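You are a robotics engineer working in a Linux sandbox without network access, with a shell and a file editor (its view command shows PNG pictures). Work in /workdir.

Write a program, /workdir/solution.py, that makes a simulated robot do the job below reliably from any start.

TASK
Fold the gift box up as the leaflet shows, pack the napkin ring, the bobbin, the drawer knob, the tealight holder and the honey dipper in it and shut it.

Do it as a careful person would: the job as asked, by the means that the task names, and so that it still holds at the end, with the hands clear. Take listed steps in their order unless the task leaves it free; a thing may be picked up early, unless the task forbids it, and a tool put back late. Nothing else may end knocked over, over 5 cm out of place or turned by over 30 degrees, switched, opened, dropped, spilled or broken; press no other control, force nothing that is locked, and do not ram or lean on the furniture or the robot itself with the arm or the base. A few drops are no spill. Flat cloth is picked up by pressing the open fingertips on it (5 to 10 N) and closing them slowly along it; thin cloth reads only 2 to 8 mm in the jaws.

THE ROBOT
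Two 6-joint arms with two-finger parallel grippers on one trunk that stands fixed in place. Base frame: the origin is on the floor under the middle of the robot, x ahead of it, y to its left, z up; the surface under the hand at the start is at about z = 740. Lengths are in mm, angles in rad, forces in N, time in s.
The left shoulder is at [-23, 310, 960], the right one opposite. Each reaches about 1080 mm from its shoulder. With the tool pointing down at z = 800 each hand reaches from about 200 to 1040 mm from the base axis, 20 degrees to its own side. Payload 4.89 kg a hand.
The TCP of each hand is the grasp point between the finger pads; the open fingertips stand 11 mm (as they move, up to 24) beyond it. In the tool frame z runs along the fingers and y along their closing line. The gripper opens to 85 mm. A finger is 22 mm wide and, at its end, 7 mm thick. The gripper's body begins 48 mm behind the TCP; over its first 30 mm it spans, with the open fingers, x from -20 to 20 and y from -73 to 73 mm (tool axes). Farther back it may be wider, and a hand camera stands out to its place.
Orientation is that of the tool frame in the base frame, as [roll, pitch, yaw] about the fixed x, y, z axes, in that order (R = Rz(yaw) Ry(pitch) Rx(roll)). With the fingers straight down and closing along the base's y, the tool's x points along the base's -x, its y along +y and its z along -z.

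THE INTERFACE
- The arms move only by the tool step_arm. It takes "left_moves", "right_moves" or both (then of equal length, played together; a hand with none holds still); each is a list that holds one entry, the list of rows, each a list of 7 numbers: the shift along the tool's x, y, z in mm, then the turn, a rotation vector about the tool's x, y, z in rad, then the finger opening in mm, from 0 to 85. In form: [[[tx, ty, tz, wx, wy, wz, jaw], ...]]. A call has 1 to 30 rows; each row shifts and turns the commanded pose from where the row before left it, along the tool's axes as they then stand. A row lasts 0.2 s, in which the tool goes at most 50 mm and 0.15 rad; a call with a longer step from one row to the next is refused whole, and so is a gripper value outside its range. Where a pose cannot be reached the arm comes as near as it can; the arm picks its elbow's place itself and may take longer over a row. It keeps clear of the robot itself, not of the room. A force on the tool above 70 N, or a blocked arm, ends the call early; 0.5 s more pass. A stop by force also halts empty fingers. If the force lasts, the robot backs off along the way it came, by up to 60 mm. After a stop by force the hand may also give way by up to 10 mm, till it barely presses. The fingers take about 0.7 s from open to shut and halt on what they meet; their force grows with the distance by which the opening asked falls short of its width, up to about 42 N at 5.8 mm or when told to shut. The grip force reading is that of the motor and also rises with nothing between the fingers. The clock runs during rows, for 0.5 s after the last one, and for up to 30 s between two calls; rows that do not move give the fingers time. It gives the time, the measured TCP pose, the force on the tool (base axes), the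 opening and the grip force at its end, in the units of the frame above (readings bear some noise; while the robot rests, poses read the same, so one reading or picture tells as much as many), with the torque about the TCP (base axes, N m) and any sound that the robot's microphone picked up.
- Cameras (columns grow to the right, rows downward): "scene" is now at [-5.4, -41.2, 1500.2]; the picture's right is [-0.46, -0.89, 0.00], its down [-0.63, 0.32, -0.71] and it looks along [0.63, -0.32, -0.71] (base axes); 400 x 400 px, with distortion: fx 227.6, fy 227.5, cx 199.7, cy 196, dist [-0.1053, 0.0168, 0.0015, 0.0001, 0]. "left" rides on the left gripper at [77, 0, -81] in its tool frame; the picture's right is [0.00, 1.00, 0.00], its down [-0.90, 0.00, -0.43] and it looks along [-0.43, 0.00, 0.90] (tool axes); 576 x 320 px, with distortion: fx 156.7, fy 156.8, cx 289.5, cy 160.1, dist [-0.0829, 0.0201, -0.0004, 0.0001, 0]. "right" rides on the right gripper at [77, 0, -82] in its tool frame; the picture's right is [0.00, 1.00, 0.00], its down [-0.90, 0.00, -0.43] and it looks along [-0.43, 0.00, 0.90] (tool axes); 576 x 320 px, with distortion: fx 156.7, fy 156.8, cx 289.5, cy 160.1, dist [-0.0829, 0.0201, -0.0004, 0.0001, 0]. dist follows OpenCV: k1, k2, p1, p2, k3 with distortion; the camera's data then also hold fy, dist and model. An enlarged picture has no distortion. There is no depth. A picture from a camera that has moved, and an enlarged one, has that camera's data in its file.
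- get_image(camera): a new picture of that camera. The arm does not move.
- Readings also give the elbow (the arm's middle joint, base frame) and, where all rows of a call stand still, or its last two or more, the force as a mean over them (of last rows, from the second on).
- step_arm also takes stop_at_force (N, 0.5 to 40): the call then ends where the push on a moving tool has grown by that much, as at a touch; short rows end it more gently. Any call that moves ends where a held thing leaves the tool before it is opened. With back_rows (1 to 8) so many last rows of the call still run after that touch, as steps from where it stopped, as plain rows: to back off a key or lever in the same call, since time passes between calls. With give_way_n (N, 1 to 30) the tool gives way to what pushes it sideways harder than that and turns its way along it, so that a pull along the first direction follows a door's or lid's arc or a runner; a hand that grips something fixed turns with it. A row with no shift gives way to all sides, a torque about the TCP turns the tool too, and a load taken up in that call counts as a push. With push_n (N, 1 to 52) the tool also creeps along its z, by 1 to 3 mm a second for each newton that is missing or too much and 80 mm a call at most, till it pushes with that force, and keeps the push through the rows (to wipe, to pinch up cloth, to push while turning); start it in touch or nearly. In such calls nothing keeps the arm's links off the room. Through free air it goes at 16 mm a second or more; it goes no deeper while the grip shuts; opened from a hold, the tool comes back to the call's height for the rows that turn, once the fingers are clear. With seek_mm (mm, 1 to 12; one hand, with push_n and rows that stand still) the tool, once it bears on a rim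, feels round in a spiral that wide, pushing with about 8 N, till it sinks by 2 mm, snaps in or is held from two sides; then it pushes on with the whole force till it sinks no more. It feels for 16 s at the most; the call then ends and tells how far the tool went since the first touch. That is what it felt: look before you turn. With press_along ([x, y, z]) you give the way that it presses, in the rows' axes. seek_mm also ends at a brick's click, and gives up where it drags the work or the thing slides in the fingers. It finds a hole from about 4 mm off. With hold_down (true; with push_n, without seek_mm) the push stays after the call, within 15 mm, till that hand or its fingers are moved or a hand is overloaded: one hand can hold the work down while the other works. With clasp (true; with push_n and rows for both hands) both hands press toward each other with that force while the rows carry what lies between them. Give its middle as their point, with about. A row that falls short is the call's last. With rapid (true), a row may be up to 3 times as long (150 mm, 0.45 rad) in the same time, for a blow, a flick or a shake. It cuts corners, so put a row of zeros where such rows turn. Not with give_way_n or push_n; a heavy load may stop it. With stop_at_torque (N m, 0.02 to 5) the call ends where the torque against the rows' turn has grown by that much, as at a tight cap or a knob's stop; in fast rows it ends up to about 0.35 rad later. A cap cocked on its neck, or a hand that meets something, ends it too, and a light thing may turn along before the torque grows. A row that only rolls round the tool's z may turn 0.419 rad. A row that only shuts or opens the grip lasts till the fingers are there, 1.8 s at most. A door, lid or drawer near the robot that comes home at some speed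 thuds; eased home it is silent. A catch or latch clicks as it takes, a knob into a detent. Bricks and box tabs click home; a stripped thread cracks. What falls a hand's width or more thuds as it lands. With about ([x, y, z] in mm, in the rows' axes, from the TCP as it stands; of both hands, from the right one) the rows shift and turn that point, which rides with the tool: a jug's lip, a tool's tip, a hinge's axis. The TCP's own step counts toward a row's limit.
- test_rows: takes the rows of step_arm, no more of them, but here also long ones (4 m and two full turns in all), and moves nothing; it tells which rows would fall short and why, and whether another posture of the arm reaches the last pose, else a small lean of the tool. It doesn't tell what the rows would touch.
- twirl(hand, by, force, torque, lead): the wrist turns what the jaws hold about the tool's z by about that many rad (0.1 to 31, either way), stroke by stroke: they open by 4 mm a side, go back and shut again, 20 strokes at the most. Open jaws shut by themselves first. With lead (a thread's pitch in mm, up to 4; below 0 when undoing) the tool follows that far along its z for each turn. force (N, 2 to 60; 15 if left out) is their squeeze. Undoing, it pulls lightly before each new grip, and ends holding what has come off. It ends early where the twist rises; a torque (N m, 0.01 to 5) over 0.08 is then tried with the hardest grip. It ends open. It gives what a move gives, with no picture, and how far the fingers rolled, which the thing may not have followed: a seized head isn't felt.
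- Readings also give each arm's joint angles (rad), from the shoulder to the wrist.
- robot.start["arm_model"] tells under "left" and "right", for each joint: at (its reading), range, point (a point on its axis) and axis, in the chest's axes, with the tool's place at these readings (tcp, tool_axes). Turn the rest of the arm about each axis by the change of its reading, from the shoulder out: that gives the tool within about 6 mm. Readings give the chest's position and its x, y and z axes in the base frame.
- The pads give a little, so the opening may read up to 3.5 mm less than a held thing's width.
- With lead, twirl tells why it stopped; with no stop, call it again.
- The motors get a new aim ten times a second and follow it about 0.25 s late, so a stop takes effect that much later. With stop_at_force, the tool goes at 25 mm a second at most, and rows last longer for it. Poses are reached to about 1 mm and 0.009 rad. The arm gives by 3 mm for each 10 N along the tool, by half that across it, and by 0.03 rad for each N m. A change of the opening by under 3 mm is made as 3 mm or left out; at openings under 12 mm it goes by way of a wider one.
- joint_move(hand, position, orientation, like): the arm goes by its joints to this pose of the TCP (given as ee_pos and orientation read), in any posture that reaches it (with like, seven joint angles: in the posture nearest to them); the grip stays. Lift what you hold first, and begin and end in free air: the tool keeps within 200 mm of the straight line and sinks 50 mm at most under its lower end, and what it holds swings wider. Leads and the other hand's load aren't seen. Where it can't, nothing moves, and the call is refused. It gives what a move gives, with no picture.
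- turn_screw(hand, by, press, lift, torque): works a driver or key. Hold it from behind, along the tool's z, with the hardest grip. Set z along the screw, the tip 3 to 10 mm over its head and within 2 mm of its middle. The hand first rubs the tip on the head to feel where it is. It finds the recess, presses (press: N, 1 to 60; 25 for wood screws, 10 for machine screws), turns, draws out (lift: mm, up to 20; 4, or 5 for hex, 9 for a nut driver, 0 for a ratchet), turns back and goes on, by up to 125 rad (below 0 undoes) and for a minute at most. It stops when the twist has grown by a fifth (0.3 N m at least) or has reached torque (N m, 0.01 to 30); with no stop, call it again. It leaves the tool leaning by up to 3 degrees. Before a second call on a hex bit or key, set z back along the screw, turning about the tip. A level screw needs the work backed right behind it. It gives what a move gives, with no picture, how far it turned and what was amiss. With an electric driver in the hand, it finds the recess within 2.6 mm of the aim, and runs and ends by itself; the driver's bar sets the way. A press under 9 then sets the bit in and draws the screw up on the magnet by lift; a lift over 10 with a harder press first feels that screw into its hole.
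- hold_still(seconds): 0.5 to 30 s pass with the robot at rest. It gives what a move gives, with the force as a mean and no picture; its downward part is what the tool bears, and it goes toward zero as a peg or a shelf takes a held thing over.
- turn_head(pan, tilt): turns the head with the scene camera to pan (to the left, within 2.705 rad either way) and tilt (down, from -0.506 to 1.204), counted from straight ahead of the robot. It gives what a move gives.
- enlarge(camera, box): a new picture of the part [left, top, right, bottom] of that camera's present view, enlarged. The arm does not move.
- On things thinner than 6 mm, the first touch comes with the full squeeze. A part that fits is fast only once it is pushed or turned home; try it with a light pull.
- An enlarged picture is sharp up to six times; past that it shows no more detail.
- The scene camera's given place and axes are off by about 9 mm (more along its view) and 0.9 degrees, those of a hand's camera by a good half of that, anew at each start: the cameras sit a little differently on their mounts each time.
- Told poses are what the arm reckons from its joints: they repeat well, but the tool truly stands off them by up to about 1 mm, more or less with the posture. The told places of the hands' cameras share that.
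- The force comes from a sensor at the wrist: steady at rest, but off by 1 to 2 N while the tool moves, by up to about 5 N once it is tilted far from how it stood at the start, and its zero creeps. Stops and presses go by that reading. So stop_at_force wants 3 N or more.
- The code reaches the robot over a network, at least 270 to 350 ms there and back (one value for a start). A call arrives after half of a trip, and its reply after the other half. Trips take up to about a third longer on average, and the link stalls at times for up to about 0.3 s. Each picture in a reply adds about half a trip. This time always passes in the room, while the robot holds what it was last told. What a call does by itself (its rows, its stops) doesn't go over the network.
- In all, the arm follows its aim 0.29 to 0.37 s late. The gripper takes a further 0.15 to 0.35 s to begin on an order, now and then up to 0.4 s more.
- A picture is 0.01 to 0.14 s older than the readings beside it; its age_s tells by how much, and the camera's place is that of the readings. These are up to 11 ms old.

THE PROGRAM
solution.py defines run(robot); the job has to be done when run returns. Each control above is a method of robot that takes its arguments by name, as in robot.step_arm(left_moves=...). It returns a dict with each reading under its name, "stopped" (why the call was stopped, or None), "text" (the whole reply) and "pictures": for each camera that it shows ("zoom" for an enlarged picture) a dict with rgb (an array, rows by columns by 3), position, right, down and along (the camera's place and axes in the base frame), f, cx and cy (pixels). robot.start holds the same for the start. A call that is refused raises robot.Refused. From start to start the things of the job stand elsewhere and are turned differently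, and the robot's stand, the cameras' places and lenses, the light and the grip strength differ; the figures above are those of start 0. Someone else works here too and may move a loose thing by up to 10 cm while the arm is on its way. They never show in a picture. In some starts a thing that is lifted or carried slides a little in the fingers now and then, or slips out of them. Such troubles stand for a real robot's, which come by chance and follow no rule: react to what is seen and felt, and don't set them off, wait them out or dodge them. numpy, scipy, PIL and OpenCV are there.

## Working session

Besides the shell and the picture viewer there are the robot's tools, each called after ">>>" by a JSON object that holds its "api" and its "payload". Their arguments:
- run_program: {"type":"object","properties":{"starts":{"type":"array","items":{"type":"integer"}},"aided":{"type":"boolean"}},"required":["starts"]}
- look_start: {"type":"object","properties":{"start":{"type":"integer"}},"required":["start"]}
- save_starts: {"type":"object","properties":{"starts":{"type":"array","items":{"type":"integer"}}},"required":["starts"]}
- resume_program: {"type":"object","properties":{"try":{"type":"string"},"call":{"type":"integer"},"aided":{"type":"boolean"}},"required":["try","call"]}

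Start 0 reads:
time_s: 0.0
left_ee_pos: [470.8, -55.4, 1009.5]
left_orientation: [-3.142, 0.0, -3.14]
left_wrist_force: [0.0, 0.0, 0.0]
left_wrist_torque: [0.0, 0.0, 0.0]
left_opening: 85.2
left_finger_force: 0.0
left_joint angles: [0.644, 0.33, 0.0, 1.525, 1.857, 1.571, 0.644]
left_elbow: [166.0, 331.9, 1362.0]
right_ee_pos: [534.6, -582.0, 1018.4]
right_orientation: [3.14, 0.0, 3.14]
right_wrist_force: [0.0, 0.0, 0.0]
right_wrist_torque: [0.0, 0.0, 0.0]
right_opening: 85.2
right_finger_force: 0.0
right_joint angles: [-0.6, 0.026, 0.0, 1.866, 1.892, 1.571, -0.599]
right_elbow: [73.1, -420.8, 1384.8]
chest position: [0.1, 0.0, 960.0]
chest axes: [[1.0, 0.0004, 0.0], [-0.0004, 1.0, 0.0], [0.0, 0.0, 1.0]]
head pan, tilt: [-0.473, 0.784]
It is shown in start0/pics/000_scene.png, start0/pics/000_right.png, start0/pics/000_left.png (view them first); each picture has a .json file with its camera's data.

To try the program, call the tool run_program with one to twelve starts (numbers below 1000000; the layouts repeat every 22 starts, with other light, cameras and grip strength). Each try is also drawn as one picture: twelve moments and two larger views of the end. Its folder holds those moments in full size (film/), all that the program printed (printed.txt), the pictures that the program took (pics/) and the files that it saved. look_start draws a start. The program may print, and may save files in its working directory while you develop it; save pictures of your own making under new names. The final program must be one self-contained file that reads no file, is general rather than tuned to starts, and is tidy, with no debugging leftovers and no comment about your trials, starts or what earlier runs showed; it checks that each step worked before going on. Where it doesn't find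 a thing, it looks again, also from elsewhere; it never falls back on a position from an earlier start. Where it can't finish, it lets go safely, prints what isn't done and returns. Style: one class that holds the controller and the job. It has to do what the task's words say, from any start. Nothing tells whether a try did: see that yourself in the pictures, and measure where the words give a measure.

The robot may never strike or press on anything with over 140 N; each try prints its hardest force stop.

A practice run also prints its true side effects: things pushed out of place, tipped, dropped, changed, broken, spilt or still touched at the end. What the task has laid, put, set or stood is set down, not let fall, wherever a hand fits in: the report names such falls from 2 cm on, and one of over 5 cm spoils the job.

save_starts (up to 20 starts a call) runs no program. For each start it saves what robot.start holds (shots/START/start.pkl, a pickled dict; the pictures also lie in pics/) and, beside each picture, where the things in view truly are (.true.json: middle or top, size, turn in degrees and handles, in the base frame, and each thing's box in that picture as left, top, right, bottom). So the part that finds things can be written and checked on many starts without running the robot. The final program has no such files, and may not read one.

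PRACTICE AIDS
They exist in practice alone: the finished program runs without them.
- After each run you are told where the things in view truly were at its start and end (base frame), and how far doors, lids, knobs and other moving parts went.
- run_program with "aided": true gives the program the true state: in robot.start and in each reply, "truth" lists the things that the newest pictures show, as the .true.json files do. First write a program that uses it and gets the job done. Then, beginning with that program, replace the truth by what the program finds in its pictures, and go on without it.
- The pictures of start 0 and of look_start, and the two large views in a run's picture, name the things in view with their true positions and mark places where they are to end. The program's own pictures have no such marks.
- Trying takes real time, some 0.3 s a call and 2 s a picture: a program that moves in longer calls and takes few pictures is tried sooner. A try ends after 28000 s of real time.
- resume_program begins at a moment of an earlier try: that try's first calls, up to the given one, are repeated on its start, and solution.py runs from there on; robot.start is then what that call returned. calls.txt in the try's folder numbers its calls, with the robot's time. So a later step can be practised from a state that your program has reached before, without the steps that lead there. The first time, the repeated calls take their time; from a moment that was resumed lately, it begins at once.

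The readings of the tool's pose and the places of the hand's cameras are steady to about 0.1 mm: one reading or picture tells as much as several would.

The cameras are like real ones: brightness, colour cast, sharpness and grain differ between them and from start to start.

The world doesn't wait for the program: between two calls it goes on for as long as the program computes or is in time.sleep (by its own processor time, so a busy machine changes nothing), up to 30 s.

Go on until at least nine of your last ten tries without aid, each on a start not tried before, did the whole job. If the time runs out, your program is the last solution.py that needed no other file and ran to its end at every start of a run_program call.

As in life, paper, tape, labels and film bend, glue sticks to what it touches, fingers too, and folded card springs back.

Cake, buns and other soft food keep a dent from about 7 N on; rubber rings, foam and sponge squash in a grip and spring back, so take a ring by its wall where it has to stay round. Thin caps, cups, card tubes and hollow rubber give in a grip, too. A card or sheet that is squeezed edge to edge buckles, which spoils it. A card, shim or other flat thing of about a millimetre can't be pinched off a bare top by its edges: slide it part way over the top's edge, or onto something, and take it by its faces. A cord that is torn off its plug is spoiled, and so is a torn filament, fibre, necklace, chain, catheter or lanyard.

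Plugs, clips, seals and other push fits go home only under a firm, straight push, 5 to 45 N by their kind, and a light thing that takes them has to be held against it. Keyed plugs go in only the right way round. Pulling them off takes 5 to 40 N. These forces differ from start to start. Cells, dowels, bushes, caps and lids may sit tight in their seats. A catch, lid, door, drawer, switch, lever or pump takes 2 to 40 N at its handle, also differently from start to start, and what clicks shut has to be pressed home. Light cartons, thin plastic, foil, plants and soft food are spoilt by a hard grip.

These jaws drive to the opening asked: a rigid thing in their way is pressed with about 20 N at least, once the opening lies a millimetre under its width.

```bash
cd /workdir; ls -laR . | head -50; cat start0/pics/*.json; nproc; free -g; python3 -V
```

```text
.:
total 16
drwxr-xr-x  4 agent agent 4096 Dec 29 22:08 .
drwxr-xr-x 22 root  root  4096 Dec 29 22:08 ..
drwxr-xr-x  2 agent agent 4096 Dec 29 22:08 pics
drwxr-xr-x  3 agent agent 4096 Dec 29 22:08 start0

./pics:
total 8
drwxr-xr-x 2 agent agent 4096 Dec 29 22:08 .
drwxr-xr-x 4 agent agent 4096 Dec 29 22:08 ..

./start0:
total 12
drwxr-xr-x 3 agent agent 4096 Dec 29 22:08 .
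drwxr-xr-x 4 agent agent 4096 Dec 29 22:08 ..
drwxr-xr-x 2 agent agent 4096 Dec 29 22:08 pics

./start0/pics:
total 788
drwxr-xr-x 2 agent agent   4096 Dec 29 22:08 .
drwxr-xr-x 3 agent agent   4096 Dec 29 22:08 ..
-rw-r--r-- 1 agent agent    274 Jan  1  1970 000_left.json
-rw-r--r-- 1 agent agent 257628 Jan  1  1970 000_left.png
-rw-r--r-- 1 agent agent    273 Jan  1  1970 000_right.json
-rw-r--r-- 1 agent agent 304907 Jan  1  1970 000_right.png
-rw-r--r-- 1 agent agent    272 Jan  1  1970 000_scene.json
-rw-r--r-- 1 agent agent 220817 Jan  1  1970 000_scene.png
{"position": [394.1, -54.5, 1090.8], "right": [-0.0019, 1.0, -0.0018], "down": [0.9021, 0.0025, 0.4314], "along": [0.4314, -0.0007, -0.9021], "f": 156.7, "cx": 289.5, "cy": 160.1, "fy": 156.8, "dist": [-0.0829, 0.0201, -0.0004, 0.0001, 0], "model": "radial", "age_s": 0.074}{"position": [457.2, -582.2, 1100.1], "right": [0.0017, 1.0, -0.0007], "down": [0.902, -0.0013, 0.4317], "along": [0.4317, -0.0014, -0.902], "f": 156.7, "cx": 289.5, "cy": 160.1, "fy": 156.8, "dist": [-0.0829, 0.0201, -0.0004, 0.0001, 0], "model": "radial", "age_s": 0.079}{"position": [-5.4, -41.2, 1500.2], "right": [-0.4554, -0.8903, 0.0], "down": [-0.628, 0.3212, -0.7088], "along": [0.631, -0.3228, -0.7054], "f": 227.6, "cx": 199.7, "cy": 196.0, "fy": 227.5, "dist": [-0.1053, 0.0168, 0.0015, 0.0001, 0], "model": "radial", "age_s": 0.083}2
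               total        used        free      shared  buff/cache   available
Mem:               3           0           3           0           0           3
Swap:              0           0           0
Python 3.13.15
```

View /workdir/start0/pics/000_scene.png

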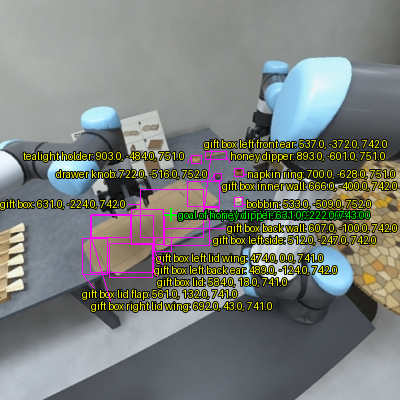

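View /workdir/start0/pics/000_right.png

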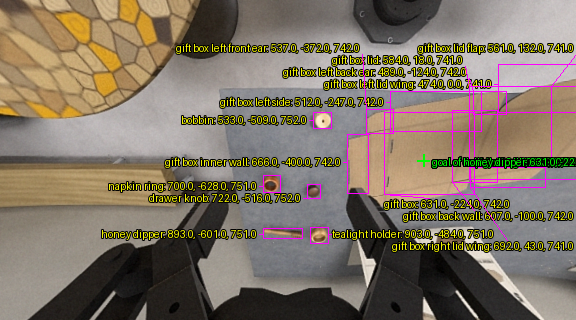

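View /workdir/start0/pics/000_left.png

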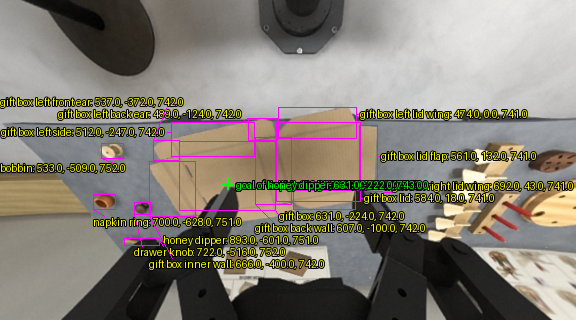

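>>> {"api": "save_starts", "payload": {"starts": [0,1,2,3,4,5,6,7,8,9,10,11,12,13,14,15,16,17,18,19]}}

```text
shots/0: start.pkl, pics/000_scene.true.json, pics/000_right.true.json, pics/000_left.true.json
shots/1: start.pkl, pics/000_scene.true.json, pics/000_right.true.json, pics/000_left.true.json
shots/2: start.pkl, pics/000_scene.true.json, pics/000_right.true.json, pics/000_left.true.json
shots/3: start.pkl, pics/000_scene.true.json, pics/000_right.true.json, pics/000_left.true.json
shots/4: start.pkl, pics/000_scene.true.json, pics/000_right.true.json, pics/000_left.true.json
shots/5: start.pkl, pics/000_scene.true.json, pics/000_right.true.json, pics/000_left.true.json
shots/6: start.pkl, pics/000_scene.true.json, pics/000_right.true.json, pics/000_left.true.json
shots/7: start.pkl, pics/000_scene.true.json, pics/000_right.true.json, pics/000_left.true.json
shots/8: start.pkl, pics/000_scene.true.json, pics/000_right.true.json, pics/000_left.true.json
shots/9: start.pkl, pics/000_scene.true.json, pics/000_right.true.json, pics/000_left.true.json
shots/10: start.pkl, pics/000_scene.true.json, pics/000_right.true.json, pics/000_left.true.json
shots/11: start.pkl, pics/000_scene.true.json, pics/000_right.true.json, pics/000_left.true.json
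shots/12: start.pkl, pics/000_scene.true.json, pics/000_right.true.json, pics/000_left.true.json
shots/13: start.pkl, pics/000_scene.true.json, pics/000_right.true.json, pics/000_left.true.json
shots/14: start.pkl, pics/000_scene.true.json, pics/000_right.true.json, pics/000_left.true.json
shots/15: start.pkl, pics/000_scene.true.json, pics/000_right.true.json, pics/000_left.true.json
shots/16: start.pkl, pics/000_scene.true.json, pics/000_right.true.json, pics/000_left.true.json
shots/17: start.pkl, pics/000_scene.true.json, pics/000_right.true.json, pics/000_left.true.json
shots/18: start.pkl, pics/000_scene.true.json, pics/000_right.true.json, pics/000_left.true.json
shots/19: start.pkl, pics/000_scene.true.json, pics/000_right.true.json, pics/000_left.true.json
```

>>> {"api": "save_starts", "payload": {"starts": [20,21]}}

```text
shots/20: start.pkl, pics/000_scene.true.json, pics/000_right.true.json, pics/000_left.true.json
shots/21: start.pkl, pics/000_scene.true.json, pics/000_right.true.json, pics/000_left.true.json
```

```bash
cd /workdir; ls shots/0 shots/0/pics; python3 -c "
import json
for c in ['scene','left','right']:
    d=json.load(open('shots/0/pics/000_%s.true.json'%c))
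    print(c)
    if isinstance(d,list):
        for t in d: print(t)
    else:
        for k,v in d.items():
            if isinstance(v,list):
                for t in v: print(k,t)
            else: print(k,v)
"; python3 -c "
import pickle
d=pickle.load(open('/workdir/shots/0/start.pkl','rb'))
for k,v in d.items():
    if k=='pictures':
        for c,p in v.items(): print(c,{a:(b if a!='rgb' else b.shape) for a,b in p.items()})
    else: print(k,repr(v))
"; pip list 2>/dev/null
```

```text
shots/0:
pics
start.pkl

shots/0/pics:
000_left.json
000_left.png
000_left.true.json
000_right.json
000_right.png
000_right.true.json
000_scene.json
000_scene.png
000_scene.true.json
scene
time_s 0.0
things {'name': 'gift box', 'centre': [631.0, -224.0, 742.0], 'size': [193.0, 203.0, 3.0], 'yaw': 11.0, 'tilt': 0, 'foot_top_z': [740.0, 743.0], 'box': [140, 189, 203, 237]}
things {'name': 'napkin ring', 'centre': [700.0, -628.0, 751.0], 'size': [44.0, 44.0, 22.0], 'yaw': -143.0, 'tilt': 0, 'foot_top_z': [740.0, 762.0], 'box': [234, 168, 243, 176]}
things {'name': 'gift box inside', 'top': [631.0, -222.0, 743.0], 'size': [166.0, 166.0], 'yaw': 11.0}
things {'name': 'bobbin', 'centre': [533.0, -509.0, 752.0], 'size': [33.0, 33.0, 25.0], 'yaw': -94.0, 'tilt': 0, 'foot_top_z': [740.0, 765.0], 'box': [234, 197, 242, 206]}
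things {'name': 'drawer knob', 'centre': [722.0, -516.0, 752.0], 'size': [34.0, 33.0, 25.0], 'yaw': 5.0, 'tilt': 0, 'foot_top_z': [740.0, 765.0], 'box': [214, 173, 221, 180]}
things {'name': 'tealight holder', 'centre': [903.0, -484.0, 751.0], 'size': [55.0, 55.0, 23.0], 'yaw': 19.0, 'tilt': 0, 'foot_top_z': [740.0, 763.0], 'box': [191, 155, 201, 163]}
things {'name': 'honey dipper', 'centre': [893.0, -601.0, 751.0], 'size': [123.0, 23.0, 23.0], 'yaw': 82.0, 'tilt': 0, 'foot_top_z': [740.0, 763.0], 'box': [205, 151, 226, 159]}
things {'name': 'gift box left lid wing', 'centre': [474.0, 0.0, 741.0], 'handles': [[459.0, 8.0, 741.0]], 'moves': 'turns', 'axis': [-0.19, 0.98, 0.0], 'pivot': [493.0, 0.0, 741.0], 'now': 0.0, 'shut_open': [90.0, 0.0], 'box': [109, 243, 152, 277]}
things {'name': 'gift box left back ear', 'centre': [489.0, -124.0, 742.0], 'handles': [[494.0, -102.0, 742.0]], 'moves': 'turns', 'axis': [0.98, 0.19, 0.0], 'pivot': [493.0, -151.0, 742.0], 'now': -0.0, 'shut_open': [90.0, 0.0], 'box': [154, 237, 171, 251]}
things {'name': 'gift box lid', 'centre': [584.0, 18.0, 741.0], 'moves': 'turns', 'axis': [0.98, 0.19, 0.0], 'pivot': [602.0, -77.0, 741.0], 'now': 0.1, 'shut_open': [90.0, 0.0], 'box': [90, 215, 153, 272]}
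things {'name': 'gift box back wall', 'centre': [607.0, -100.0, 742.0], 'moves': 'turns', 'axis': [0.98, 0.19, 0.0], 'pivot': [611.0, -124.0, 742.0], 'now': -0.1, 'shut_open': [90.0, 0.0], 'box': [131, 209, 163, 244]}
things {'name': 'gift box left side', 'centre': [512.0, -247.0, 742.0], 'moves': 'turns', 'axis': [-0.19, 0.98, 0.0], 'pivot': [536.0, -242.0, 742.0], 'now': -0.0, 'shut_open': [90.0, 0.0], 'box': [164, 213, 209, 245]}
things {'name': 'gift box lid flap', 'centre': [561.0, 132.0, 741.0], 'handles': [[559.0, 144.0, 741.0]], 'moves': 'turns', 'axis': [0.98, 0.19, 0.0], 'pivot': [565.0, 113.0, 741.0], 'now': -0.0, 'shut_open': [90.0, 0.0], 'box': [82, 238, 107, 274]}
things {'name': 'gift box left front ear', 'centre': [537.0, -372.0, 742.0], 'handles': [[551.0, -392.0, 742.0]], 'moves': 'turns', 'axis': [-0.98, -0.19, 0.0], 'pivot': [531.0, -343.0, 742.0], 'now': -0.0, 'shut_open': [90.0, 0.0], 'box': [204, 207, 218, 219]}
things {'name': 'gift box inner wall', 'centre': [666.0, -400.0, 742.0], 'handles': [[669.0, -416.0, 742.0]], 'moves': 'turns', 'axis': [-0.98, -0.19, 0.0], 'pivot': [661.0, -377.0, 742.0], 'now': 0.0, 'shut_open': [90.0, 0.0], 'box': [187, 181, 219, 206]}
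things {'name': 'gift box right lid wing', 'centre': [692.0, 43.0, 741.0], 'handles': [[702.0, 56.0, 741.0]], 'moves': 'turns', 'axis': [0.19, -0.98, 0.0], 'pivot': [674.0, 36.0, 741.0], 'now': 0.0, 'shut_open': [90.0, 0.0], 'box': [91, 214, 130, 237]}
left
time_s 0.0
things {'name': 'gift box', 'centre': [631.0, -224.0, 742.0], 'size': [193.0, 203.0, 3.0], 'yaw': 11.0, 'tilt': 0, 'foot_top_z': [740.0, 743.0], 'box': [179, 141, 275, 210]}
things {'name': 'napkin ring', 'centre': [700.0, -628.0, 751.0], 'size': [44.0, 44.0, 22.0], 'yaw': -143.0, 'tilt': 0, 'foot_top_z': [740.0, 762.0], 'box': [93, 194, 115, 209]}
things {'name': 'gift box inside', 'top': [631.0, -222.0, 743.0], 'size': [166.0, 166.0], 'yaw': 11.0}
things {'name': 'bobbin', 'centre': [533.0, -509.0, 752.0], 'size': [33.0, 33.0, 25.0], 'yaw': -94.0, 'tilt': 0, 'foot_top_z': [740.0, 765.0], 'box': [101, 143, 123, 158]}
things {'name': 'drawer knob', 'centre': [722.0, -516.0, 752.0], 'size': [34.0, 33.0, 25.0], 'yaw': 5.0, 'tilt': 0, 'foot_top_z': [740.0, 765.0], 'box': [134, 202, 150, 214]}
things {'name': 'tealight holder', 'centre': [903.0, -484.0, 751.0], 'size': [55.0, 55.0, 23.0], 'yaw': 19.0, 'tilt': 0, 'foot_top_z': [740.0, 763.0]}
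things {'name': 'honey dipper', 'centre': [893.0, -601.0, 751.0], 'size': [123.0, 23.0, 23.0], 'yaw': 82.0, 'tilt': 0, 'foot_top_z': [740.0, 763.0], 'box': [124, 238, 159, 245]}
things {'name': 'gift box left lid wing', 'centre': [474.0, 0.0, 741.0], 'handles': [[459.0, 8.0, 741.0]], 'moves': 'turns', 'axis': [-0.19, 0.98, 0.0], 'pivot': [493.0, 0.0, 741.0], 'now': 0.0, 'shut_open': [90.0, 0.0], 'box': [278, 107, 356, 138]}
things {'name': 'gift box left back ear', 'centre': [489.0, -124.0, 742.0], 'handles': [[494.0, -102.0, 742.0]], 'moves': 'turns', 'axis': [0.98, 0.19, 0.0], 'pivot': [493.0, -151.0, 742.0], 'now': -0.0, 'shut_open': [90.0, 0.0], 'box': [248, 118, 277, 140]}
things {'name': 'gift box lid', 'centre': [584.0, 18.0, 741.0], 'moves': 'turns', 'axis': [0.98, 0.19, 0.0], 'pivot': [602.0, -77.0, 741.0], 'now': 0.1, 'shut_open': [90.0, 0.0], 'box': [276, 122, 360, 201]}
things {'name': 'gift box back wall', 'centre': [607.0, -100.0, 742.0], 'moves': 'turns', 'axis': [0.98, 0.19, 0.0], 'pivot': [611.0, -124.0, 742.0], 'now': -0.1, 'shut_open': [90.0, 0.0], 'box': [255, 137, 291, 204]}
things {'name': 'gift box left side', 'centre': [512.0, -247.0, 742.0], 'moves': 'turns', 'axis': [-0.19, 0.98, 0.0], 'pivot': [536.0, -242.0, 742.0], 'now': -0.0, 'shut_open': [90.0, 0.0], 'box': [171, 122, 254, 156]}
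things {'name': 'gift box lid flap', 'centre': [561.0, 132.0, 741.0], 'handles': [[559.0, 144.0, 741.0]], 'moves': 'turns', 'axis': [0.98, 0.19, 0.0], 'pivot': [565.0, 113.0, 741.0], 'now': -0.0, 'shut_open': [90.0, 0.0], 'box': [359, 125, 377, 187]}
things {'name': 'gift box left front ear', 'centre': [537.0, -372.0, 742.0], 'handles': [[551.0, -392.0, 742.0]], 'moves': 'turns', 'axis': [-0.98, -0.19, 0.0], 'pivot': [531.0, -343.0, 742.0], 'now': -0.0, 'shut_open': [90.0, 0.0], 'box': [153, 140, 179, 160]}
things {'name': 'gift box inner wall', 'centre': [666.0, -400.0, 742.0], 'handles': [[669.0, -416.0, 742.0]], 'moves': 'turns', 'axis': [-0.98, -0.19, 0.0], 'pivot': [661.0, -377.0, 742.0], 'now': 0.0, 'shut_open': [90.0, 0.0], 'box': [149, 161, 195, 216]}
things {'name': 'gift box right lid wing', 'centre': [692.0, 43.0, 741.0], 'handles': [[702.0, 56.0, 741.0]], 'moves': 'turns', 'axis': [0.19, -0.98, 0.0], 'pivot': [674.0, 36.0, 741.0], 'now': 0.0, 'shut_open': [90.0, 0.0], 'box': [293, 190, 355, 209]}
right
time_s 0.0
things {'name': 'gift box', 'centre': [631.0, -224.0, 742.0], 'size': [193.0, 203.0, 3.0], 'yaw': 11.0, 'tilt': 0, 'foot_top_z': [740.0, 743.0], 'box': [384, 112, 474, 194]}
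things {'name': 'napkin ring', 'centre': [700.0, -628.0, 751.0], 'size': [44.0, 44.0, 22.0], 'yaw': -143.0, 'tilt': 0, 'foot_top_z': [740.0, 762.0], 'box': [263, 175, 280, 192]}
things {'name': 'gift box inside', 'top': [631.0, -222.0, 743.0], 'size': [166.0, 166.0], 'yaw': 11.0}
things {'name': 'bobbin', 'centre': [533.0, -509.0, 752.0], 'size': [33.0, 33.0, 25.0], 'yaw': -94.0, 'tilt': 0, 'foot_top_z': [740.0, 765.0], 'box': [313, 112, 331, 128]}
things {'name': 'drawer knob', 'centre': [722.0, -516.0, 752.0], 'size': [34.0, 33.0, 25.0], 'yaw': 5.0, 'tilt': 0, 'foot_top_z': [740.0, 765.0], 'box': [307, 184, 320, 198]}
things {'name': 'tealight holder', 'centre': [903.0, -484.0, 751.0], 'size': [55.0, 55.0, 23.0], 'yaw': 19.0, 'tilt': 0, 'foot_top_z': [740.0, 763.0], 'box': [310, 227, 328, 243]}
things {'name': 'honey dipper', 'centre': [893.0, -601.0, 751.0], 'size': [123.0, 23.0, 23.0], 'yaw': 82.0, 'tilt': 0, 'foot_top_z': [740.0, 763.0], 'box': [263, 228, 302, 238]}
things {'name': 'gift box left lid wing', 'centre': [474.0, 0.0, 741.0], 'handles': [[459.0, 8.0, 741.0]], 'moves': 'turns', 'axis': [-0.19, 0.98, 0.0], 'pivot': [493.0, 0.0, 741.0], 'now': 0.0, 'shut_open': [90.0, 0.0], 'box': [498, 64, 640, 112]}
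things {'name': 'gift box left back ear', 'centre': [489.0, -124.0, 742.0], 'handles': [[494.0, -102.0, 742.0]], 'moves': 'turns', 'axis': [0.98, 0.19, 0.0], 'pivot': [493.0, -151.0, 742.0], 'now': -0.0, 'shut_open': [90.0, 0.0], 'box': [473, 91, 506, 114]}
things {'name': 'gift box lid', 'centre': [584.0, 18.0, 741.0], 'moves': 'turns', 'axis': [0.98, 0.19, 0.0], 'pivot': [602.0, -77.0, 741.0], 'now': 0.1, 'shut_open': [90.0, 0.0], 'box': [469, 86, 632, 179]}
things {'name': 'gift box back wall', 'centre': [607.0, -100.0, 742.0], 'moves': 'turns', 'axis': [0.98, 0.19, 0.0], 'pivot': [611.0, -124.0, 742.0], 'now': -0.1, 'shut_open': [90.0, 0.0], 'box': [452, 110, 497, 182]}
things {'name': 'gift box left side', 'centre': [512.0, -247.0, 742.0], 'moves': 'turns', 'axis': [-0.19, 0.98, 0.0], 'pivot': [536.0, -242.0, 742.0], 'now': -0.0, 'shut_open': [90.0, 0.0], 'box': [390, 91, 481, 131]}
things {'name': 'gift box lid flap', 'centre': [561.0, 132.0, 741.0], 'handles': [[559.0, 144.0, 741.0]], 'moves': 'turns', 'axis': [0.98, 0.19, 0.0], 'pivot': [565.0, 113.0, 741.0], 'now': -0.0, 'shut_open': [90.0, 0.0], 'box': [551, 86, 665, 165]}
things {'name': 'gift box left front ear', 'centre': [537.0, -372.0, 742.0], 'handles': [[551.0, -392.0, 742.0]], 'moves': 'turns', 'axis': [-0.98, -0.19, 0.0], 'pivot': [531.0, -343.0, 742.0], 'now': -0.0, 'shut_open': [90.0, 0.0], 'box': [366, 109, 393, 133]}
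things {'name': 'gift box inner wall', 'centre': [666.0, -400.0, 742.0], 'handles': [[669.0, -416.0, 742.0]], 'moves': 'turns', 'axis': [-0.98, -0.19, 0.0], 'pivot': [661.0, -377.0, 742.0], 'now': 0.0, 'shut_open': [90.0, 0.0], 'box': [347, 134, 368, 193]}
things {'name': 'gift box right lid wing', 'centre': [692.0, 43.0, 741.0], 'handles': [[702.0, 56.0, 741.0]], 'moves': 'turns', 'axis': [0.19, -0.98, 0.0], 'pivot': [674.0, 36.0, 741.0], 'now': 0.0, 'shut_open': [90.0, 0.0], 'box': [470, 167, 545, 187]}
stopped None
text 'time_s: 0.0\nleft_ee_pos: [470.8, -55.4, 1009.5]\nleft_orientation: [-3.142, 0.0, -3.14]\nleft_wrist_force: [0.0, 0.0, 0.0]\nleft_wrist_torque: [0.0, 0.0, 0.0]\nleft_opening: 85.2\nleft_finger_force: 0.0\nleft_joint angles: [0.644, 0.33, 0.0, 1.525, 1.857, 1.571, 0.644]\nleft_elbow: [166.0, 331.9, 1362.0]\nright_ee_pos: [534.6, -582.0, 1018.4]\nright_orientation: [3.14, 0.0, 3.14]\nright_wrist_force: [0.0, 0.0, 0.0]\nright_wrist_torque: [0.0, 0.0, 0.0]\nright_opening: 85.2\nright_finger_force: 0.0\nright_joint angles: [-0.6, 0.026, 0.0, 1.866, 1.892, 1.571, -0.599]\nright_elbow: [73.1, -420.8, 1384.8]\nchest position: [0.1, 0.0, 960.0]\nchest axes: [[1.0, 0.0004, 0.0], [-0.0004, 1.0, 0.0], [0.0, 0.0, 1.0]]\nhead pan, tilt: [-0.473, 0.784]'
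time_s 0.0
left_ee_pos [470.8, -55.4, 1009.5]
left_orientation [-3.142, 0.0, -3.14]
left_wrist_force [0.0, 0.0, 0.0]
left_wrist_torque [0.0, 0.0, 0.0]
left_opening 85.2
left_finger_force 0.0
left_joint angles [0.644, 0.33, 0.0, 1.525, 1.857, 1.571, 0.644]
left_elbow [166.0, 331.9, 1362.0]
right_ee_pos [534.6, -582.0, 1018.4]
right_orientation [3.14, 0.0, 3.14]
right_wrist_force [0.0, 0.0, 0.0]
right_wrist_torque [0.0, 0.0, 0.0]
right_opening 85.2
right_finger_force 0.0
right_joint angles [-0.6, 0.026, 0.0, 1.866, 1.892, 1.571, -0.599]
right_elbow [73.1, -420.8, 1384.8]
chest position [0.1, 0.0, 960.0]
chest axes [[1.0, 0.0004, 0.0], [-0.0004, 1.0, 0.0], [0.0, 0.0, 1.0]]
head pan, tilt [-0.473, 0.784]
scene {'position': array([  -5.4,  -41.2, 1500.2]), 'right': array([-0.4554, -0.8903,  0.    ]), 'down': array([-0.628 ,  0.3212, -0.7088]), 'along': array([ 0.631 , -0.3228, -0.7054]), 'f': 227.6, 'cx': 199.7, 'cy': 196.0, 'fy': 227.5, 'dist': array([-1.053e-01,  1.680e-02,  1.500e-03,  1.000e-04,  0.000e+00]), 'model': 'radial', 'age_s': 0.083, 'rgb': (400, 400, 3)}
right {'position': array([ 457.2, -582.2, 1100.1]), 'right': array([ 1.7e-03,  1.0e+00, -7.0e-04]), 'down': array([ 0.902 , -0.0013,  0.4317]), 'along': array([ 0.4317, -0.0014, -0.902 ]), 'f': 156.7, 'cx': 289.5, 'cy': 160.1, 'fy': 156.8, 'dist': array([-0.0829,  0.0201, -0.0004,  0.0001,  0.    ]), 'model': 'radial', 'age_s': 0.079, 'rgb': (320, 576, 3)}
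left {'position': array([ 394.1,  -54.5, 1090.8]), 'right': array([-0.0019,  1.    , -0.0018]), 'down': array([0.9021, 0.0025, 0.4314]), 'along': array([ 4.314e-01, -7.000e-04, -9.021e-01]), 'f': 156.7, 'cx': 289.5, 'cy': 160.1, 'fy': 156.8, 'dist': array([-0.0829,  0.0201, -0.0004,  0.0001,  0.    ]), 'model': 'radial', 'age_s': 0.074, 'rgb': (320, 576, 3)}
arm_model {'left': {'at': [0.64333, 0.33057, 0.0, 1.52612, 1.85686, 1.57045, 0.64438], 'range': [[-2.96706, 2.96706], [-1.65806, 1.95477], [0.0, 0.0], [0.03491, 2.86234], [-1.15192, 4.76475], [-2.96706, 2.96706], [-3.05433, 3.05433]], 'point': [[60.0, 420.0, 0.0], [-22.8, 309.6, 0.0], [-22.8, 309.6, 0.0], [166.2, 331.7, 402.0], [467.1, 106.1, 291.5], [390.9, 4.5, 291.5], [471.0, -55.6, 191.5]], 'axis': [[0.0, 0.0, -1.0], [0.5998, 0.8002, 0.0], [0.0, 0.0, 0.0], [0.5998, 0.8002, 0.0], [-0.5998, -0.8002, 0.0], [0.8002, -0.5998, 0.0002], [0.0001, 0.0004, 1.0]], 'slides': [False, False, False, False, False, False, False], 'tcp': [470.9, -55.6, 49.4], 'tool_axes': [[-1.0, -0.0011, 0.0001], [-0.0011, 1.0, -0.0004], [-0.0001, -0.0004, -1.0]]}, 'right': {'at': [-0.60074, 0.0267, 0.0, 1.86663, 1.89281, 1.5701, -0.59795], 'range': [[-2.96706, 2.96706], [-1.65806, 1.95477], [0.0, 0.0], [0.03491, 2.86234], [-1.15192, 4.76475], [-2.96706, 2.96706], [-3.05433, 3.05433]], 'point': [[60.0, -420.0, 0.0], [138.0, -306.2, 0.0], [138.0, -306.2, 0.0], [73.3, -420.6, 424.8], [380.0, -630.8, 300.6], [451.8, -526.0, 300.6], [534.3, -582.5, 200.5]], 'axis': [[0.0, 0.0, 1.0], [0.5653, 0.8249, 0.0], [0.0, 0.0, 0.0], [0.5653, 0.8249, 0.0], [-0.5653, -0.8249, 0.0], [-0.8249, 0.5653, 0.0005], [0.0, 0.0009, -1.0]], 'slides': [False, False, False, False, False, False, False], 'tcp': [534.3, -582.3, 58.5], 'tool_axes': [[-1.0, 0.0027, 0.0], [0.0027,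 1.0, 0.0009], [0.0, 0.0009, -1.0]]}}
```

```bash
cd /workdir; mkdir -p my; cat > my/mont.py <<'E'
import pickle,numpy as np,cv2,sys
ims=[]
for s in range(22):
    d=pickle.load(open(f'shots/{s}/start.pkl','rb'))
    ims.append(d['pictures'])
def grid(l,n):
    while len(l)%n: l.append(np.zeros_like(l[0]))
    return np.vstack([np.hstack(l[i:i+n]) for i in range(0,len(l),n)])
for k,(a,b) in enumerate([(0,12),(12,22)]):
    l=[]
    for s in range(a,b):
        im=ims[s]['scene']['rgb'][:,:,::-1].copy(); cv2.putText(im,str(s),(5,20),0,.7,(0,0,255),2); l.append(im)
    cv2.imwrite(f'my/scene{k}.png',grid(l,4))
for k,(a,b) in enumerate([(0,6),(6,12),(12,18),(18,22)]):
    l=[]
    for s in range(a,b):
      for c in ['right','left']:
        im=ims[s][c]['rgb'][:,:,::-1].copy(); cv2.putText(im,str(s)+c,(5,20),0,.7,(0,0,255),2); l.append(im)
    cv2.imwrite(f'my/hand{k}.png',grid(l,2))
E
python3 my/mont.py; python3 -c "
import json,pickle
for s in range(22):
    T={}
    for c in ['scene','left','right']:
        for t in json.load(open(f'/workdir/shots/{s}/pics/000_{c}.true.json'))['things']: T[t['name']]=t
    print(s, T['gift box']['centre'],T['gift box']['size'],T['gift box']['yaw'],T.get('gift box inside'), T['gift box lid']['centre'] if 'gift box lid' in T else None)
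    for n,t in T.items():
        if not n.startswith('gift'): print('     ',n,t.get('centre'),t.get('size'),t.get('yaw'),t.get('tilt'))
    print('     ',[n[9:] for n in T if n.startswith('gift')])
"
```

```text
0 [631.0, -224.0, 742.0] [193.0, 203.0, 3.0] 11.0 {'name': 'gift box inside', 'top': [631.0, -222.0, 743.0], 'size': [166.0, 166.0], 'yaw': 11.0} [584.0, 18.0, 741.0]
      napkin ring [700.0, -628.0, 751.0] [44.0, 44.0, 22.0] -143.0 0
      bobbin [533.0, -509.0, 752.0] [33.0, 33.0, 25.0] -94.0 0
      drawer knob [722.0, -516.0, 752.0] [34.0, 33.0, 25.0] 5.0 0
      tealight holder [903.0, -484.0, 751.0] [55.0, 55.0, 23.0] 19.0 0
      honey dipper [893.0, -601.0, 751.0] [123.0, 23.0, 23.0] 82.0 0
      ['', 'inside', 'left lid wing', 'left back ear', 'lid', 'back wall', 'left side', 'lid flap', 'left front ear', 'inner wall', 'right lid wing']
1 [645.0, 525.0, 742.0] [193.0, 203.0, 3.0] 90.0 {'name': 'gift box inside', 'top': [643.0, 525.0, 743.0], 'size': [166.0, 166.0], 'yaw': 90.0} [398.0, 527.0, 741.0]
      napkin ring [965.0, 378.0, 751.0] [44.0, 44.0, 22.0] -121.0 0
      bobbin [815.0, 161.0, 752.0] [33.0, 33.0, 25.0] 18.0 0
      drawer knob [1050.0, 190.0, 752.0] [34.0, 33.0, 25.0] 20.0 0
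      tealight holder [887.0, 342.0, 751.0] [55.0, 55.0, 23.0] -85.0 0
      honey dipper [896.0, 135.0, 751.0] [123.0, 23.0, 23.0] 70.0 0
      ['', 'inside', 'back wall', 'right back ear', 'lid', 'right lid wing', 'left back ear', 'right side', 'left lid wing', 'left side', 'lid flap']
2 [690.0, 434.0, 742.0] [193.0, 203.0, 3.0] 58.0 {'name': 'gift box inside', 'top': [688.0, 435.0, 743.0], 'size': [166.0, 166.0], 'yaw': 58.0} [480.0, 563.0, 741.0]
      napkin ring [879.0, 126.0, 751.0] [44.0, 44.0, 22.0] 33.0 0
      bobbin [808.0, 172.0, 752.0] [33.0, 33.0, 25.0] -179.0 0
      tealight holder [985.0, 297.0, 751.0] [55.0, 55.0, 23.0] -122.0 0
      honey dipper [987.0, 150.0, 751.0] [123.0, 23.0, 23.0] -140.0 0
      ['', 'inside', 'lid', 'back wall', 'left lid wing', 'left back ear', 'right lid wing', 'lid flap', 'right back ear', 'left side', 'right side', 'left front ear']
3 [753.0, 306.0, 741.0] [193.0, 203.0, 3.0] 39.0 {'name': 'gift box inside', 'top': [752.0, 308.0, 743.0], 'size': [166.0, 166.0], 'yaw': 39.0} [599.0, 499.0, 741.0]
      napkin ring [921.0, 231.0, 754.0] [44.0, 44.0, 22.0] 8.0 0
      bobbin [955.0, 328.0, 752.0] [33.0, 33.0, 25.0] 171.0 0
      drawer knob [951.0, 115.0, 752.0] [34.0, 33.0, 25.0] -108.0 0
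      tealight holder [1038.0, 282.0, 751.0] [55.0, 55.0, 23.0] 34.0 0
      honey dipper [774.0, 54.0, 751.0] [123.0, 23.0, 23.0] 35.0 0
      ['', 'inside', 'lid', 'back wall', 'right lid wing', 'left lid wing', 'right back ear', 'left back ear', 'lid flap', 'right side', 'left side']
4 [618.0, -180.0, 741.0] [193.0, 203.0, 3.0] 22.0 {'name': 'gift box inside', 'top': [617.0, -178.0, 743.0], 'size': [166.0, 166.0], 'yaw': 22.0} [526.0, 49.0, 741.0]
      napkin ring [668.0, -522.0, 751.0] [44.0, 44.0, 22.0] -101.0 0
      bobbin [820.0, -599.0, 752.0] [33.0, 33.0, 25.0] 119.0 0
      drawer knob [853.0, -504.0, 752.0] [34.0, 33.0, 25.0] -8.0 0
      tealight holder [693.0, -419.0, 751.0] [55.0, 55.0, 23.0] -27.0 0
      honey dipper [586.0, -500.0, 751.0] [123.0, 23.0, 23.0] 117.0 0
      ['', 'inside', 'left back ear', 'left lid wing', 'back wall', 'lid', 'left side', 'right back ear', 'right lid wing', 'lid flap', 'right side']
5 [699.0, 420.0, 742.0] [193.0, 203.0, 3.0] 23.0 {'name': 'gift box inside', 'top': [698.0, 421.0, 743.0], 'size': [166.0, 166.0], 'yaw': 23.0} [604.0, 647.0, 741.0]
      napkin ring [845.0, 39.0, 751.0] [44.0, 44.0, 22.0] -7.0 0
      bobbin [939.0, 270.0, 752.0] [33.0, 33.0, 25.0] 171.0 0
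      drawer knob [973.0, 146.0, 752.0] [34.0, 33.0, 25.0] -112.0 0
      tealight holder [1026.0, 200.0, 751.0] [55.0, 55.0, 23.0] -174.0 0
      honey dipper [882.0, 130.0, 751.0] [123.0, 23.0, 23.0] -31.0 0
      ['', 'inside', 'left back ear', 'left lid wing', 'back wall', 'lid', 'left side', 'right back ear', 'lid flap', 'right lid wing', 'right side']
6 [801.0, 324.0, 741.0] [193.0, 203.0, 3.0] 26.0 {'name': 'gift box inside', 'top': [801.0, 325.0, 743.0], 'size': [166.0, 166.0], 'yaw': 26.0} [694.0, 545.0, 741.0]
      napkin ring [886.0, 77.0, 751.0] [44.0, 44.0, 22.0] -81.0 0
      bobbin [988.0, 106.0, 752.0] [33.0, 33.0, 25.0] -123.0 0
      drawer knob [998.0, 261.0, 754.0] [34.0, 33.0, 25.0] 143.0 9
      tealight holder [948.0, 5.0, 751.0] [55.0, 55.0, 23.0] -142.0 0
      honey dipper [1083.0, 193.0, 751.0] [123.0, 23.0, 23.0] -175.0 0
      ['', 'inside', 'left back ear', 'back wall', 'left lid wing', 'left side', 'lid', 'right back ear', 'right lid wing', 'lid flap', 'right side']
7 [740.0, 289.0, 741.0] [193.0, 203.0, 3.0] 36.0 {'name': 'gift box inside', 'top': [739.0, 291.0, 743.0], 'size': [166.0, 166.0], 'yaw': 36.0} [596.0, 489.0, 741.0]
      napkin ring [1092.0, 231.0, 751.0] [44.0, 44.0, 22.0] -107.0 0
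      bobbin [831.0, 19.0, 752.0] [33.0, 33.0, 25.0] -10.0 0
      drawer knob [944.0, 337.0, 752.0] [34.0, 33.0, 25.0] 116.0 0
      tealight holder [1019.0, 141.0, 751.0] [55.0, 55.0, 23.0] -37.0 0
      honey dipper [892.0, 152.0, 753.0] [123.0, 23.0, 23.0] 145.0 2
      ['', 'inside', 'left back ear', 'left lid wing', 'back wall', 'lid', 'left side', 'left front ear', 'lid flap', 'right lid wing', 'right back ear']
8 [687.0, 411.0, 741.0] [193.0, 203.0, 3.0] 38.0 {'name': 'gift box inside', 'top': [686.0, 412.0, 743.0], 'size': [166.0, 166.0], 'yaw': 38.0} [537.0, 606.0, 741.0]
      napkin ring [1005.0, 265.0, 751.0] [44.0, 44.0, 22.0] -43.0 0
      bobbin [922.0, 261.0, 752.0] [33.0, 33.0, 25.0] -74.0 0
      drawer knob [920.0, 74.0, 752.0] [34.0, 33.0, 25.0] -161.0 0
      tealight holder [815.0, 15.0, 751.0] [55.0, 55.0, 23.0] -86.0 0
      honey dipper [1084.0, 185.0, 751.0] [123.0, 23.0, 23.0] 48.0 0
      ['', 'inside', 'left back ear', 'left side', 'left lid wing', 'back wall', 'left front ear', 'lid', 'front wall', 'right back ear', 'wall top']
9 [656.0, -215.0, 742.0] [193.0, 203.0, 3.0] -4.0 {'name': 'gift box inside', 'top': [656.0, -213.0, 743.0], 'size': [166.0, 166.0], 'yaw': -4.0} [671.0, 31.0, 741.0]
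      napkin ring [686.0, -600.0, 751.0] [44.0, 44.0, 22.0] -24.0 0
      bobbin [755.0, -498.0, 752.0] [33.0, 33.0, 25.0] 56.0 0
      drawer knob [551.0, -522.0, 752.0] [34.0, 33.0, 25.0] -133.0 0
      tealight holder [901.0, -409.0, 751.0] [55.0, 55.0, 23.0] -116.0 0
      honey dipper [863.0, -489.0, 751.0] [123.0, 23.0, 23.0] 11.0 0
      ['', 'inside', 'left back ear', 'left side', 'left lid wing', 'back wall', 'lid', 'left front ear', 'inner wall', 'wall top', 'front wall']
10 [576.0, 468.0, 742.0] [193.0, 203.0, 3.0] 68.0 {'name': 'gift box inside', 'top': [575.0, 468.0, 743.0], 'size': [166.0, 166.0], 'yaw': 68.0} [348.0, 561.0, 741.0]
      napkin ring [876.0, 293.0, 751.0] [44.0, 44.0, 22.0] 143.0 0
      bobbin [999.0, 379.0, 752.0] [33.0, 33.0, 25.0] 4.0 0
      drawer knob [972.0, 251.0, 752.0] [34.0, 33.0, 25.0] -117.0 0
      tealight holder [923.0, 178.0, 751.0] [55.0, 55.0, 23.0] -179.0 0
      honey dipper [822.0, 80.0, 751.0] [123.0, 23.0, 23.0] 81.0 0
      ['', 'inside', 'back wall', 'left back ear', 'left side', 'right back ear', 'right side', 'lid', 'front wall', 'left lid wing', 'left front ear']
11 [638.0, 350.0, 741.0] [193.0, 203.0, 3.0] 70.0 {'name': 'gift box inside', 'top': [636.0, 350.0, 743.0], 'size': [166.0, 166.0], 'yaw': 70.0} [407.0, 434.0, 741.0]
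      napkin ring [820.0, 63.0, 751.0] [44.0, 44.0, 22.0] -53.0 0
      bobbin [1044.0, 350.0, 752.0] [33.0, 33.0, 25.0] -20.0 0
      drawer knob [915.0, 237.0, 752.0] [34.0, 33.0, 25.0] -138.0 0
      tealight holder [900.0, 130.0, 751.0] [55.0, 55.0, 23.0] -2.0 0
      honey dipper [934.0, 364.0, 751.0] [123.0, 23.0, 23.0] -155.0 0
      ['', 'inside', 'back wall', 'lid', 'left back ear', 'left lid wing', 'right back ear', 'right lid wing', 'left side', 'lid flap', 'right side']
12 [692.0, 354.0, 741.0] [193.0, 203.0, 3.0] 82.0 {'name': 'gift box inside', 'top': [691.0, 354.0, 743.0], 'size': [166.0, 166.0], 'yaw': 82.0} [448.0, 388.0, 741.0]
      napkin ring [913.0, 176.0, 751.0] [44.0, 44.0, 22.0] -137.0 0
      bobbin [1064.0, 129.0, 752.0] [33.0, 33.0, 25.0] 169.0 0
      drawer knob [1000.0, 214.0, 752.0] [34.0, 33.0, 25.0] -65.0 0
      tealight holder [770.0, 136.0, 751.0] [55.0, 55.0, 23.0] -68.0 0
      honey dipper [847.0, 30.0, 751.0] [123.0, 23.0, 23.0] 84.0 0
      ['', 'inside', 'back wall', 'lid', 'left back ear', 'left lid wing', 'right back ear', 'right lid wing', 'lid flap', 'left side', 'right side']
13 [781.0, 449.0, 741.0] [193.0, 203.0, 3.0] 50.0 {'name': 'gift box inside', 'top': [779.0, 450.0, 743.0], 'size': [166.0, 166.0], 'yaw': 50.0} [592.0, 607.0, 741.0]
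      napkin ring [1017.0, 197.0, 751.0] [44.0, 44.0, 22.0] 178.0 0
      bobbin [850.0, 183.0, 752.0] [33.0, 33.0, 25.0] -176.0 0
      drawer knob [933.0, 96.0, 752.0] [34.0, 33.0, 25.0] -35.0 0
      tealight holder [929.0, 225.0, 751.0] [55.0, 55.0, 23.0] 41.0 0
      honey dipper [732.0, 158.0, 751.0] [123.0, 23.0, 23.0] -172.0 0
      ['', 'inside', 'left lid wing', 'left back ear', 'lid', 'back wall', 'left side', 'lid flap', 'right lid wing', 'right back ear', 'left front ear']
14 [633.0, 432.0, 741.0] [193.0, 203.0, 3.0] 60.0 {'name': 'gift box inside', 'top': [632.0, 433.0, 743.0], 'size': [166.0, 166.0], 'yaw': 60.0} [420.0, 555.0, 741.0]
      napkin ring [1027.0, 235.0, 751.0] [44.0, 44.0, 22.0] -63.0 0
      bobbin [885.0, 328.0, 752.0] [33.0, 33.0, 25.0] -61.0 0
      drawer knob [873.0, 232.0, 752.0] [34.0, 33.0, 25.0] -9.0 0
      tealight holder [970.0, 123.0, 751.0] [55.0, 55.0, 23.0] -143.0 0
      honey dipper [828.0, 108.0, 751.0] [123.0, 23.0, 23.0] -54.0 0
      ['', 'inside', 'left back ear', 'left lid wing', 'back wall', 'lid', 'left side', 'lid flap', 'right back ear', 'right lid wing', 'left front ear']
15 [572.0, -210.0, 741.0] [193.0, 203.0, 3.0] 2.0 {'name': 'gift box inside', 'top': [572.0, -208.0, 743.0], 'size': [166.0, 166.0], 'yaw': 2.0} [563.0, 36.0, 741.0]
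      napkin ring [588.0, -507.0, 751.0] [44.0, 44.0, 22.0] -19.0 0
      bobbin [582.0, -606.0, 752.0] [33.0, 33.0, 25.0] -6.0 0
      drawer knob [480.0, -468.0, 752.0] [34.0, 33.0, 25.0] -158.0 0
      tealight holder [787.0, -406.0, 751.0] [55.0, 55.0, 23.0] -83.0 0
      honey dipper [879.0, -550.0, 751.0] [123.0, 23.0, 23.0] -16.0 0
      ['', 'inside', 'left front ear', 'back wall', 'lid', 'inner wall', 'left lid wing', 'left back ear', 'right lid wing', 'right back ear', 'wall top']
16 [746.0, 207.0, 741.0] [193.0, 203.0, 3.0] 53.0 {'name': 'gift box inside', 'top': [744.0, 208.0, 743.0], 'size': [166.0, 166.0], 'yaw': 53.0} [548.0, 354.0, 741.0]
      napkin ring [1022.0, 186.0, 751.0] [44.0, 44.0, 22.0] 85.0 0
      bobbin [881.0, 124.0, 755.0] [33.0, 33.0, 25.0] 32.0 0
      drawer knob [991.0, 92.0, 752.0] [34.0, 33.0, 25.0] -140.0 0
      tealight holder [1112.0, 269.0, 751.0] [55.0, 55.0, 23.0] -147.0 0
      honey dipper [843.0, 25.0, 752.0] [123.0, 23.0, 23.0] -35.0 2
      ['', 'inside', 'lid', 'right lid wing', 'back wall', 'right back ear', 'left lid wing', 'lid flap', 'left back ear', 'right side', 'left side']
17 [662.0, 376.0, 742.0] [193.0, 203.0, 3.0] 51.0 {'name': 'gift box inside', 'top': [661.0, 377.0, 743.0], 'size': [166.0, 166.0], 'yaw': 51.0} [469.0, 530.0, 741.0]
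      napkin ring [960.0, 247.0, 751.0] [44.0, 44.0, 22.0] 22.0 0
      bobbin [921.0, 340.0, 752.0] [33.0, 33.0, 25.0] 7.0 0
      drawer knob [1027.0, 325.0, 752.0] [34.0, 33.0, 25.0] -66.0 0
      tealight holder [728.0, 102.0, 751.0] [55.0, 55.0, 23.0] 20.0 0
      honey dipper [893.0, 103.0, 751.0] [123.0, 23.0, 23.0] -42.0 0
      ['', 'inside', 'back wall', 'left front ear', 'left back ear', 'right back ear', 'lid', 'left side', 'right side', 'left lid wing', 'right lid wing']
18 [618.0, 467.0, 742.0] [193.0, 203.0, 3.0] 20.0 {'name': 'gift box inside', 'top': [618.0, 469.0, 743.0], 'size': [166.0, 166.0], 'yaw': 20.0} None
      napkin ring [702.0, 125.0, 751.0] [44.0, 44.0, 22.0] 5.0 0
      bobbin [884.0, 40.0, 752.0] [33.0, 33.0, 25.0] -78.0 0
      drawer knob [1004.0, 130.0, 752.0] [34.0, 33.0, 25.0] -110.0 0
      tealight holder [934.0, 199.0, 751.0] [55.0, 55.0, 23.0] 149.0 0
      honey dipper [867.0, 348.0, 751.0] [123.0, 23.0, 23.0] 51.0 0
      ['', 'inside', 'left side', 'left front ear', 'front wall', 'wall top', 'inner wall', 'left back ear', 'back wall', 'right side', 'right front ear']
19 [698.0, -213.0, 741.0] [193.0, 203.0, 3.0] -2.0 {'name': 'gift box inside', 'top': [698.0, -211.0, 743.0], 'size': [166.0, 166.0], 'yaw': -2.0} [707.0, 33.0, 741.0]
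      napkin ring [708.0, -513.0, 751.0] [44.0, 44.0, 22.0] 176.0 0
      bobbin [540.0, -464.0, 752.0] [33.0, 33.0, 25.0] -68.0 0
      drawer knob [755.0, -591.0, 752.0] [34.0, 33.0, 25.0] 63.0 0
      tealight holder [794.0, -505.0, 751.0] [55.0, 55.0, 23.0] 171.0 0
      honey dipper [880.0, -387.0, 751.0] [123.0, 23.0, 23.0] 97.0 0
      ['', 'inside', 'left back ear', 'left lid wing', 'back wall', 'lid', 'left side', 'lid flap', 'right lid wing', 'right back ear', 'left front ear']
20 [651.0, 327.0, 741.0] [193.0, 203.0, 3.0] 57.0 {'name': 'gift box inside', 'top': [650.0, 328.0, 743.0], 'size': [166.0, 166.0], 'yaw': 57.0} [445.0, 462.0, 741.0]
      napkin ring [866.0, 177.0, 751.0] [44.0, 44.0, 22.0] -148.0 0
      bobbin [923.0, 125.0, 752.0] [33.0, 33.0, 25.0] 67.0 0
      drawer knob [1064.0, 164.0, 752.0] [34.0, 33.0, 25.0] -166.0 0
      tealight holder [972.0, 196.0, 751.0] [55.0, 55.0, 23.0] -174.0 0
      honey dipper [1055.0, 273.0, 751.0] [123.0, 23.0, 23.0] -29.0 0
      ['', 'inside', 'lid', 'back wall', 'left lid wing', 'left back ear', 'right lid wing', 'lid flap', 'right back ear', 'left side', 'right side']
21 [703.0, 302.0, 741.0] [193.0, 203.0, 3.0] 33.0 {'name': 'gift box inside', 'top': [702.0, 303.0, 743.0], 'size': [166.0, 166.0], 'yaw': 33.0} [569.0, 509.0, 741.0]
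      napkin ring [835.0, 62.0, 751.0] [44.0, 44.0, 22.0] -70.0 0
      bobbin [1040.0, 184.0, 752.0] [33.0, 33.0, 25.0] 117.0 0
      drawer knob [972.0, 322.0, 752.0] [34.0, 33.0, 25.0] 37.0 0
      tealight holder [908.0, 397.0, 751.0] [55.0, 55.0, 23.0] 89.0 0
      honey dipper [949.0, 127.0, 751.0] [123.0, 23.0, 23.0] -150.0 0
      ['', 'inside', 'lid', 'right lid wing', 'back wall', 'right back ear', 'lid flap', 'left lid wing', 'left back ear', 'left front ear', 'right side']
```

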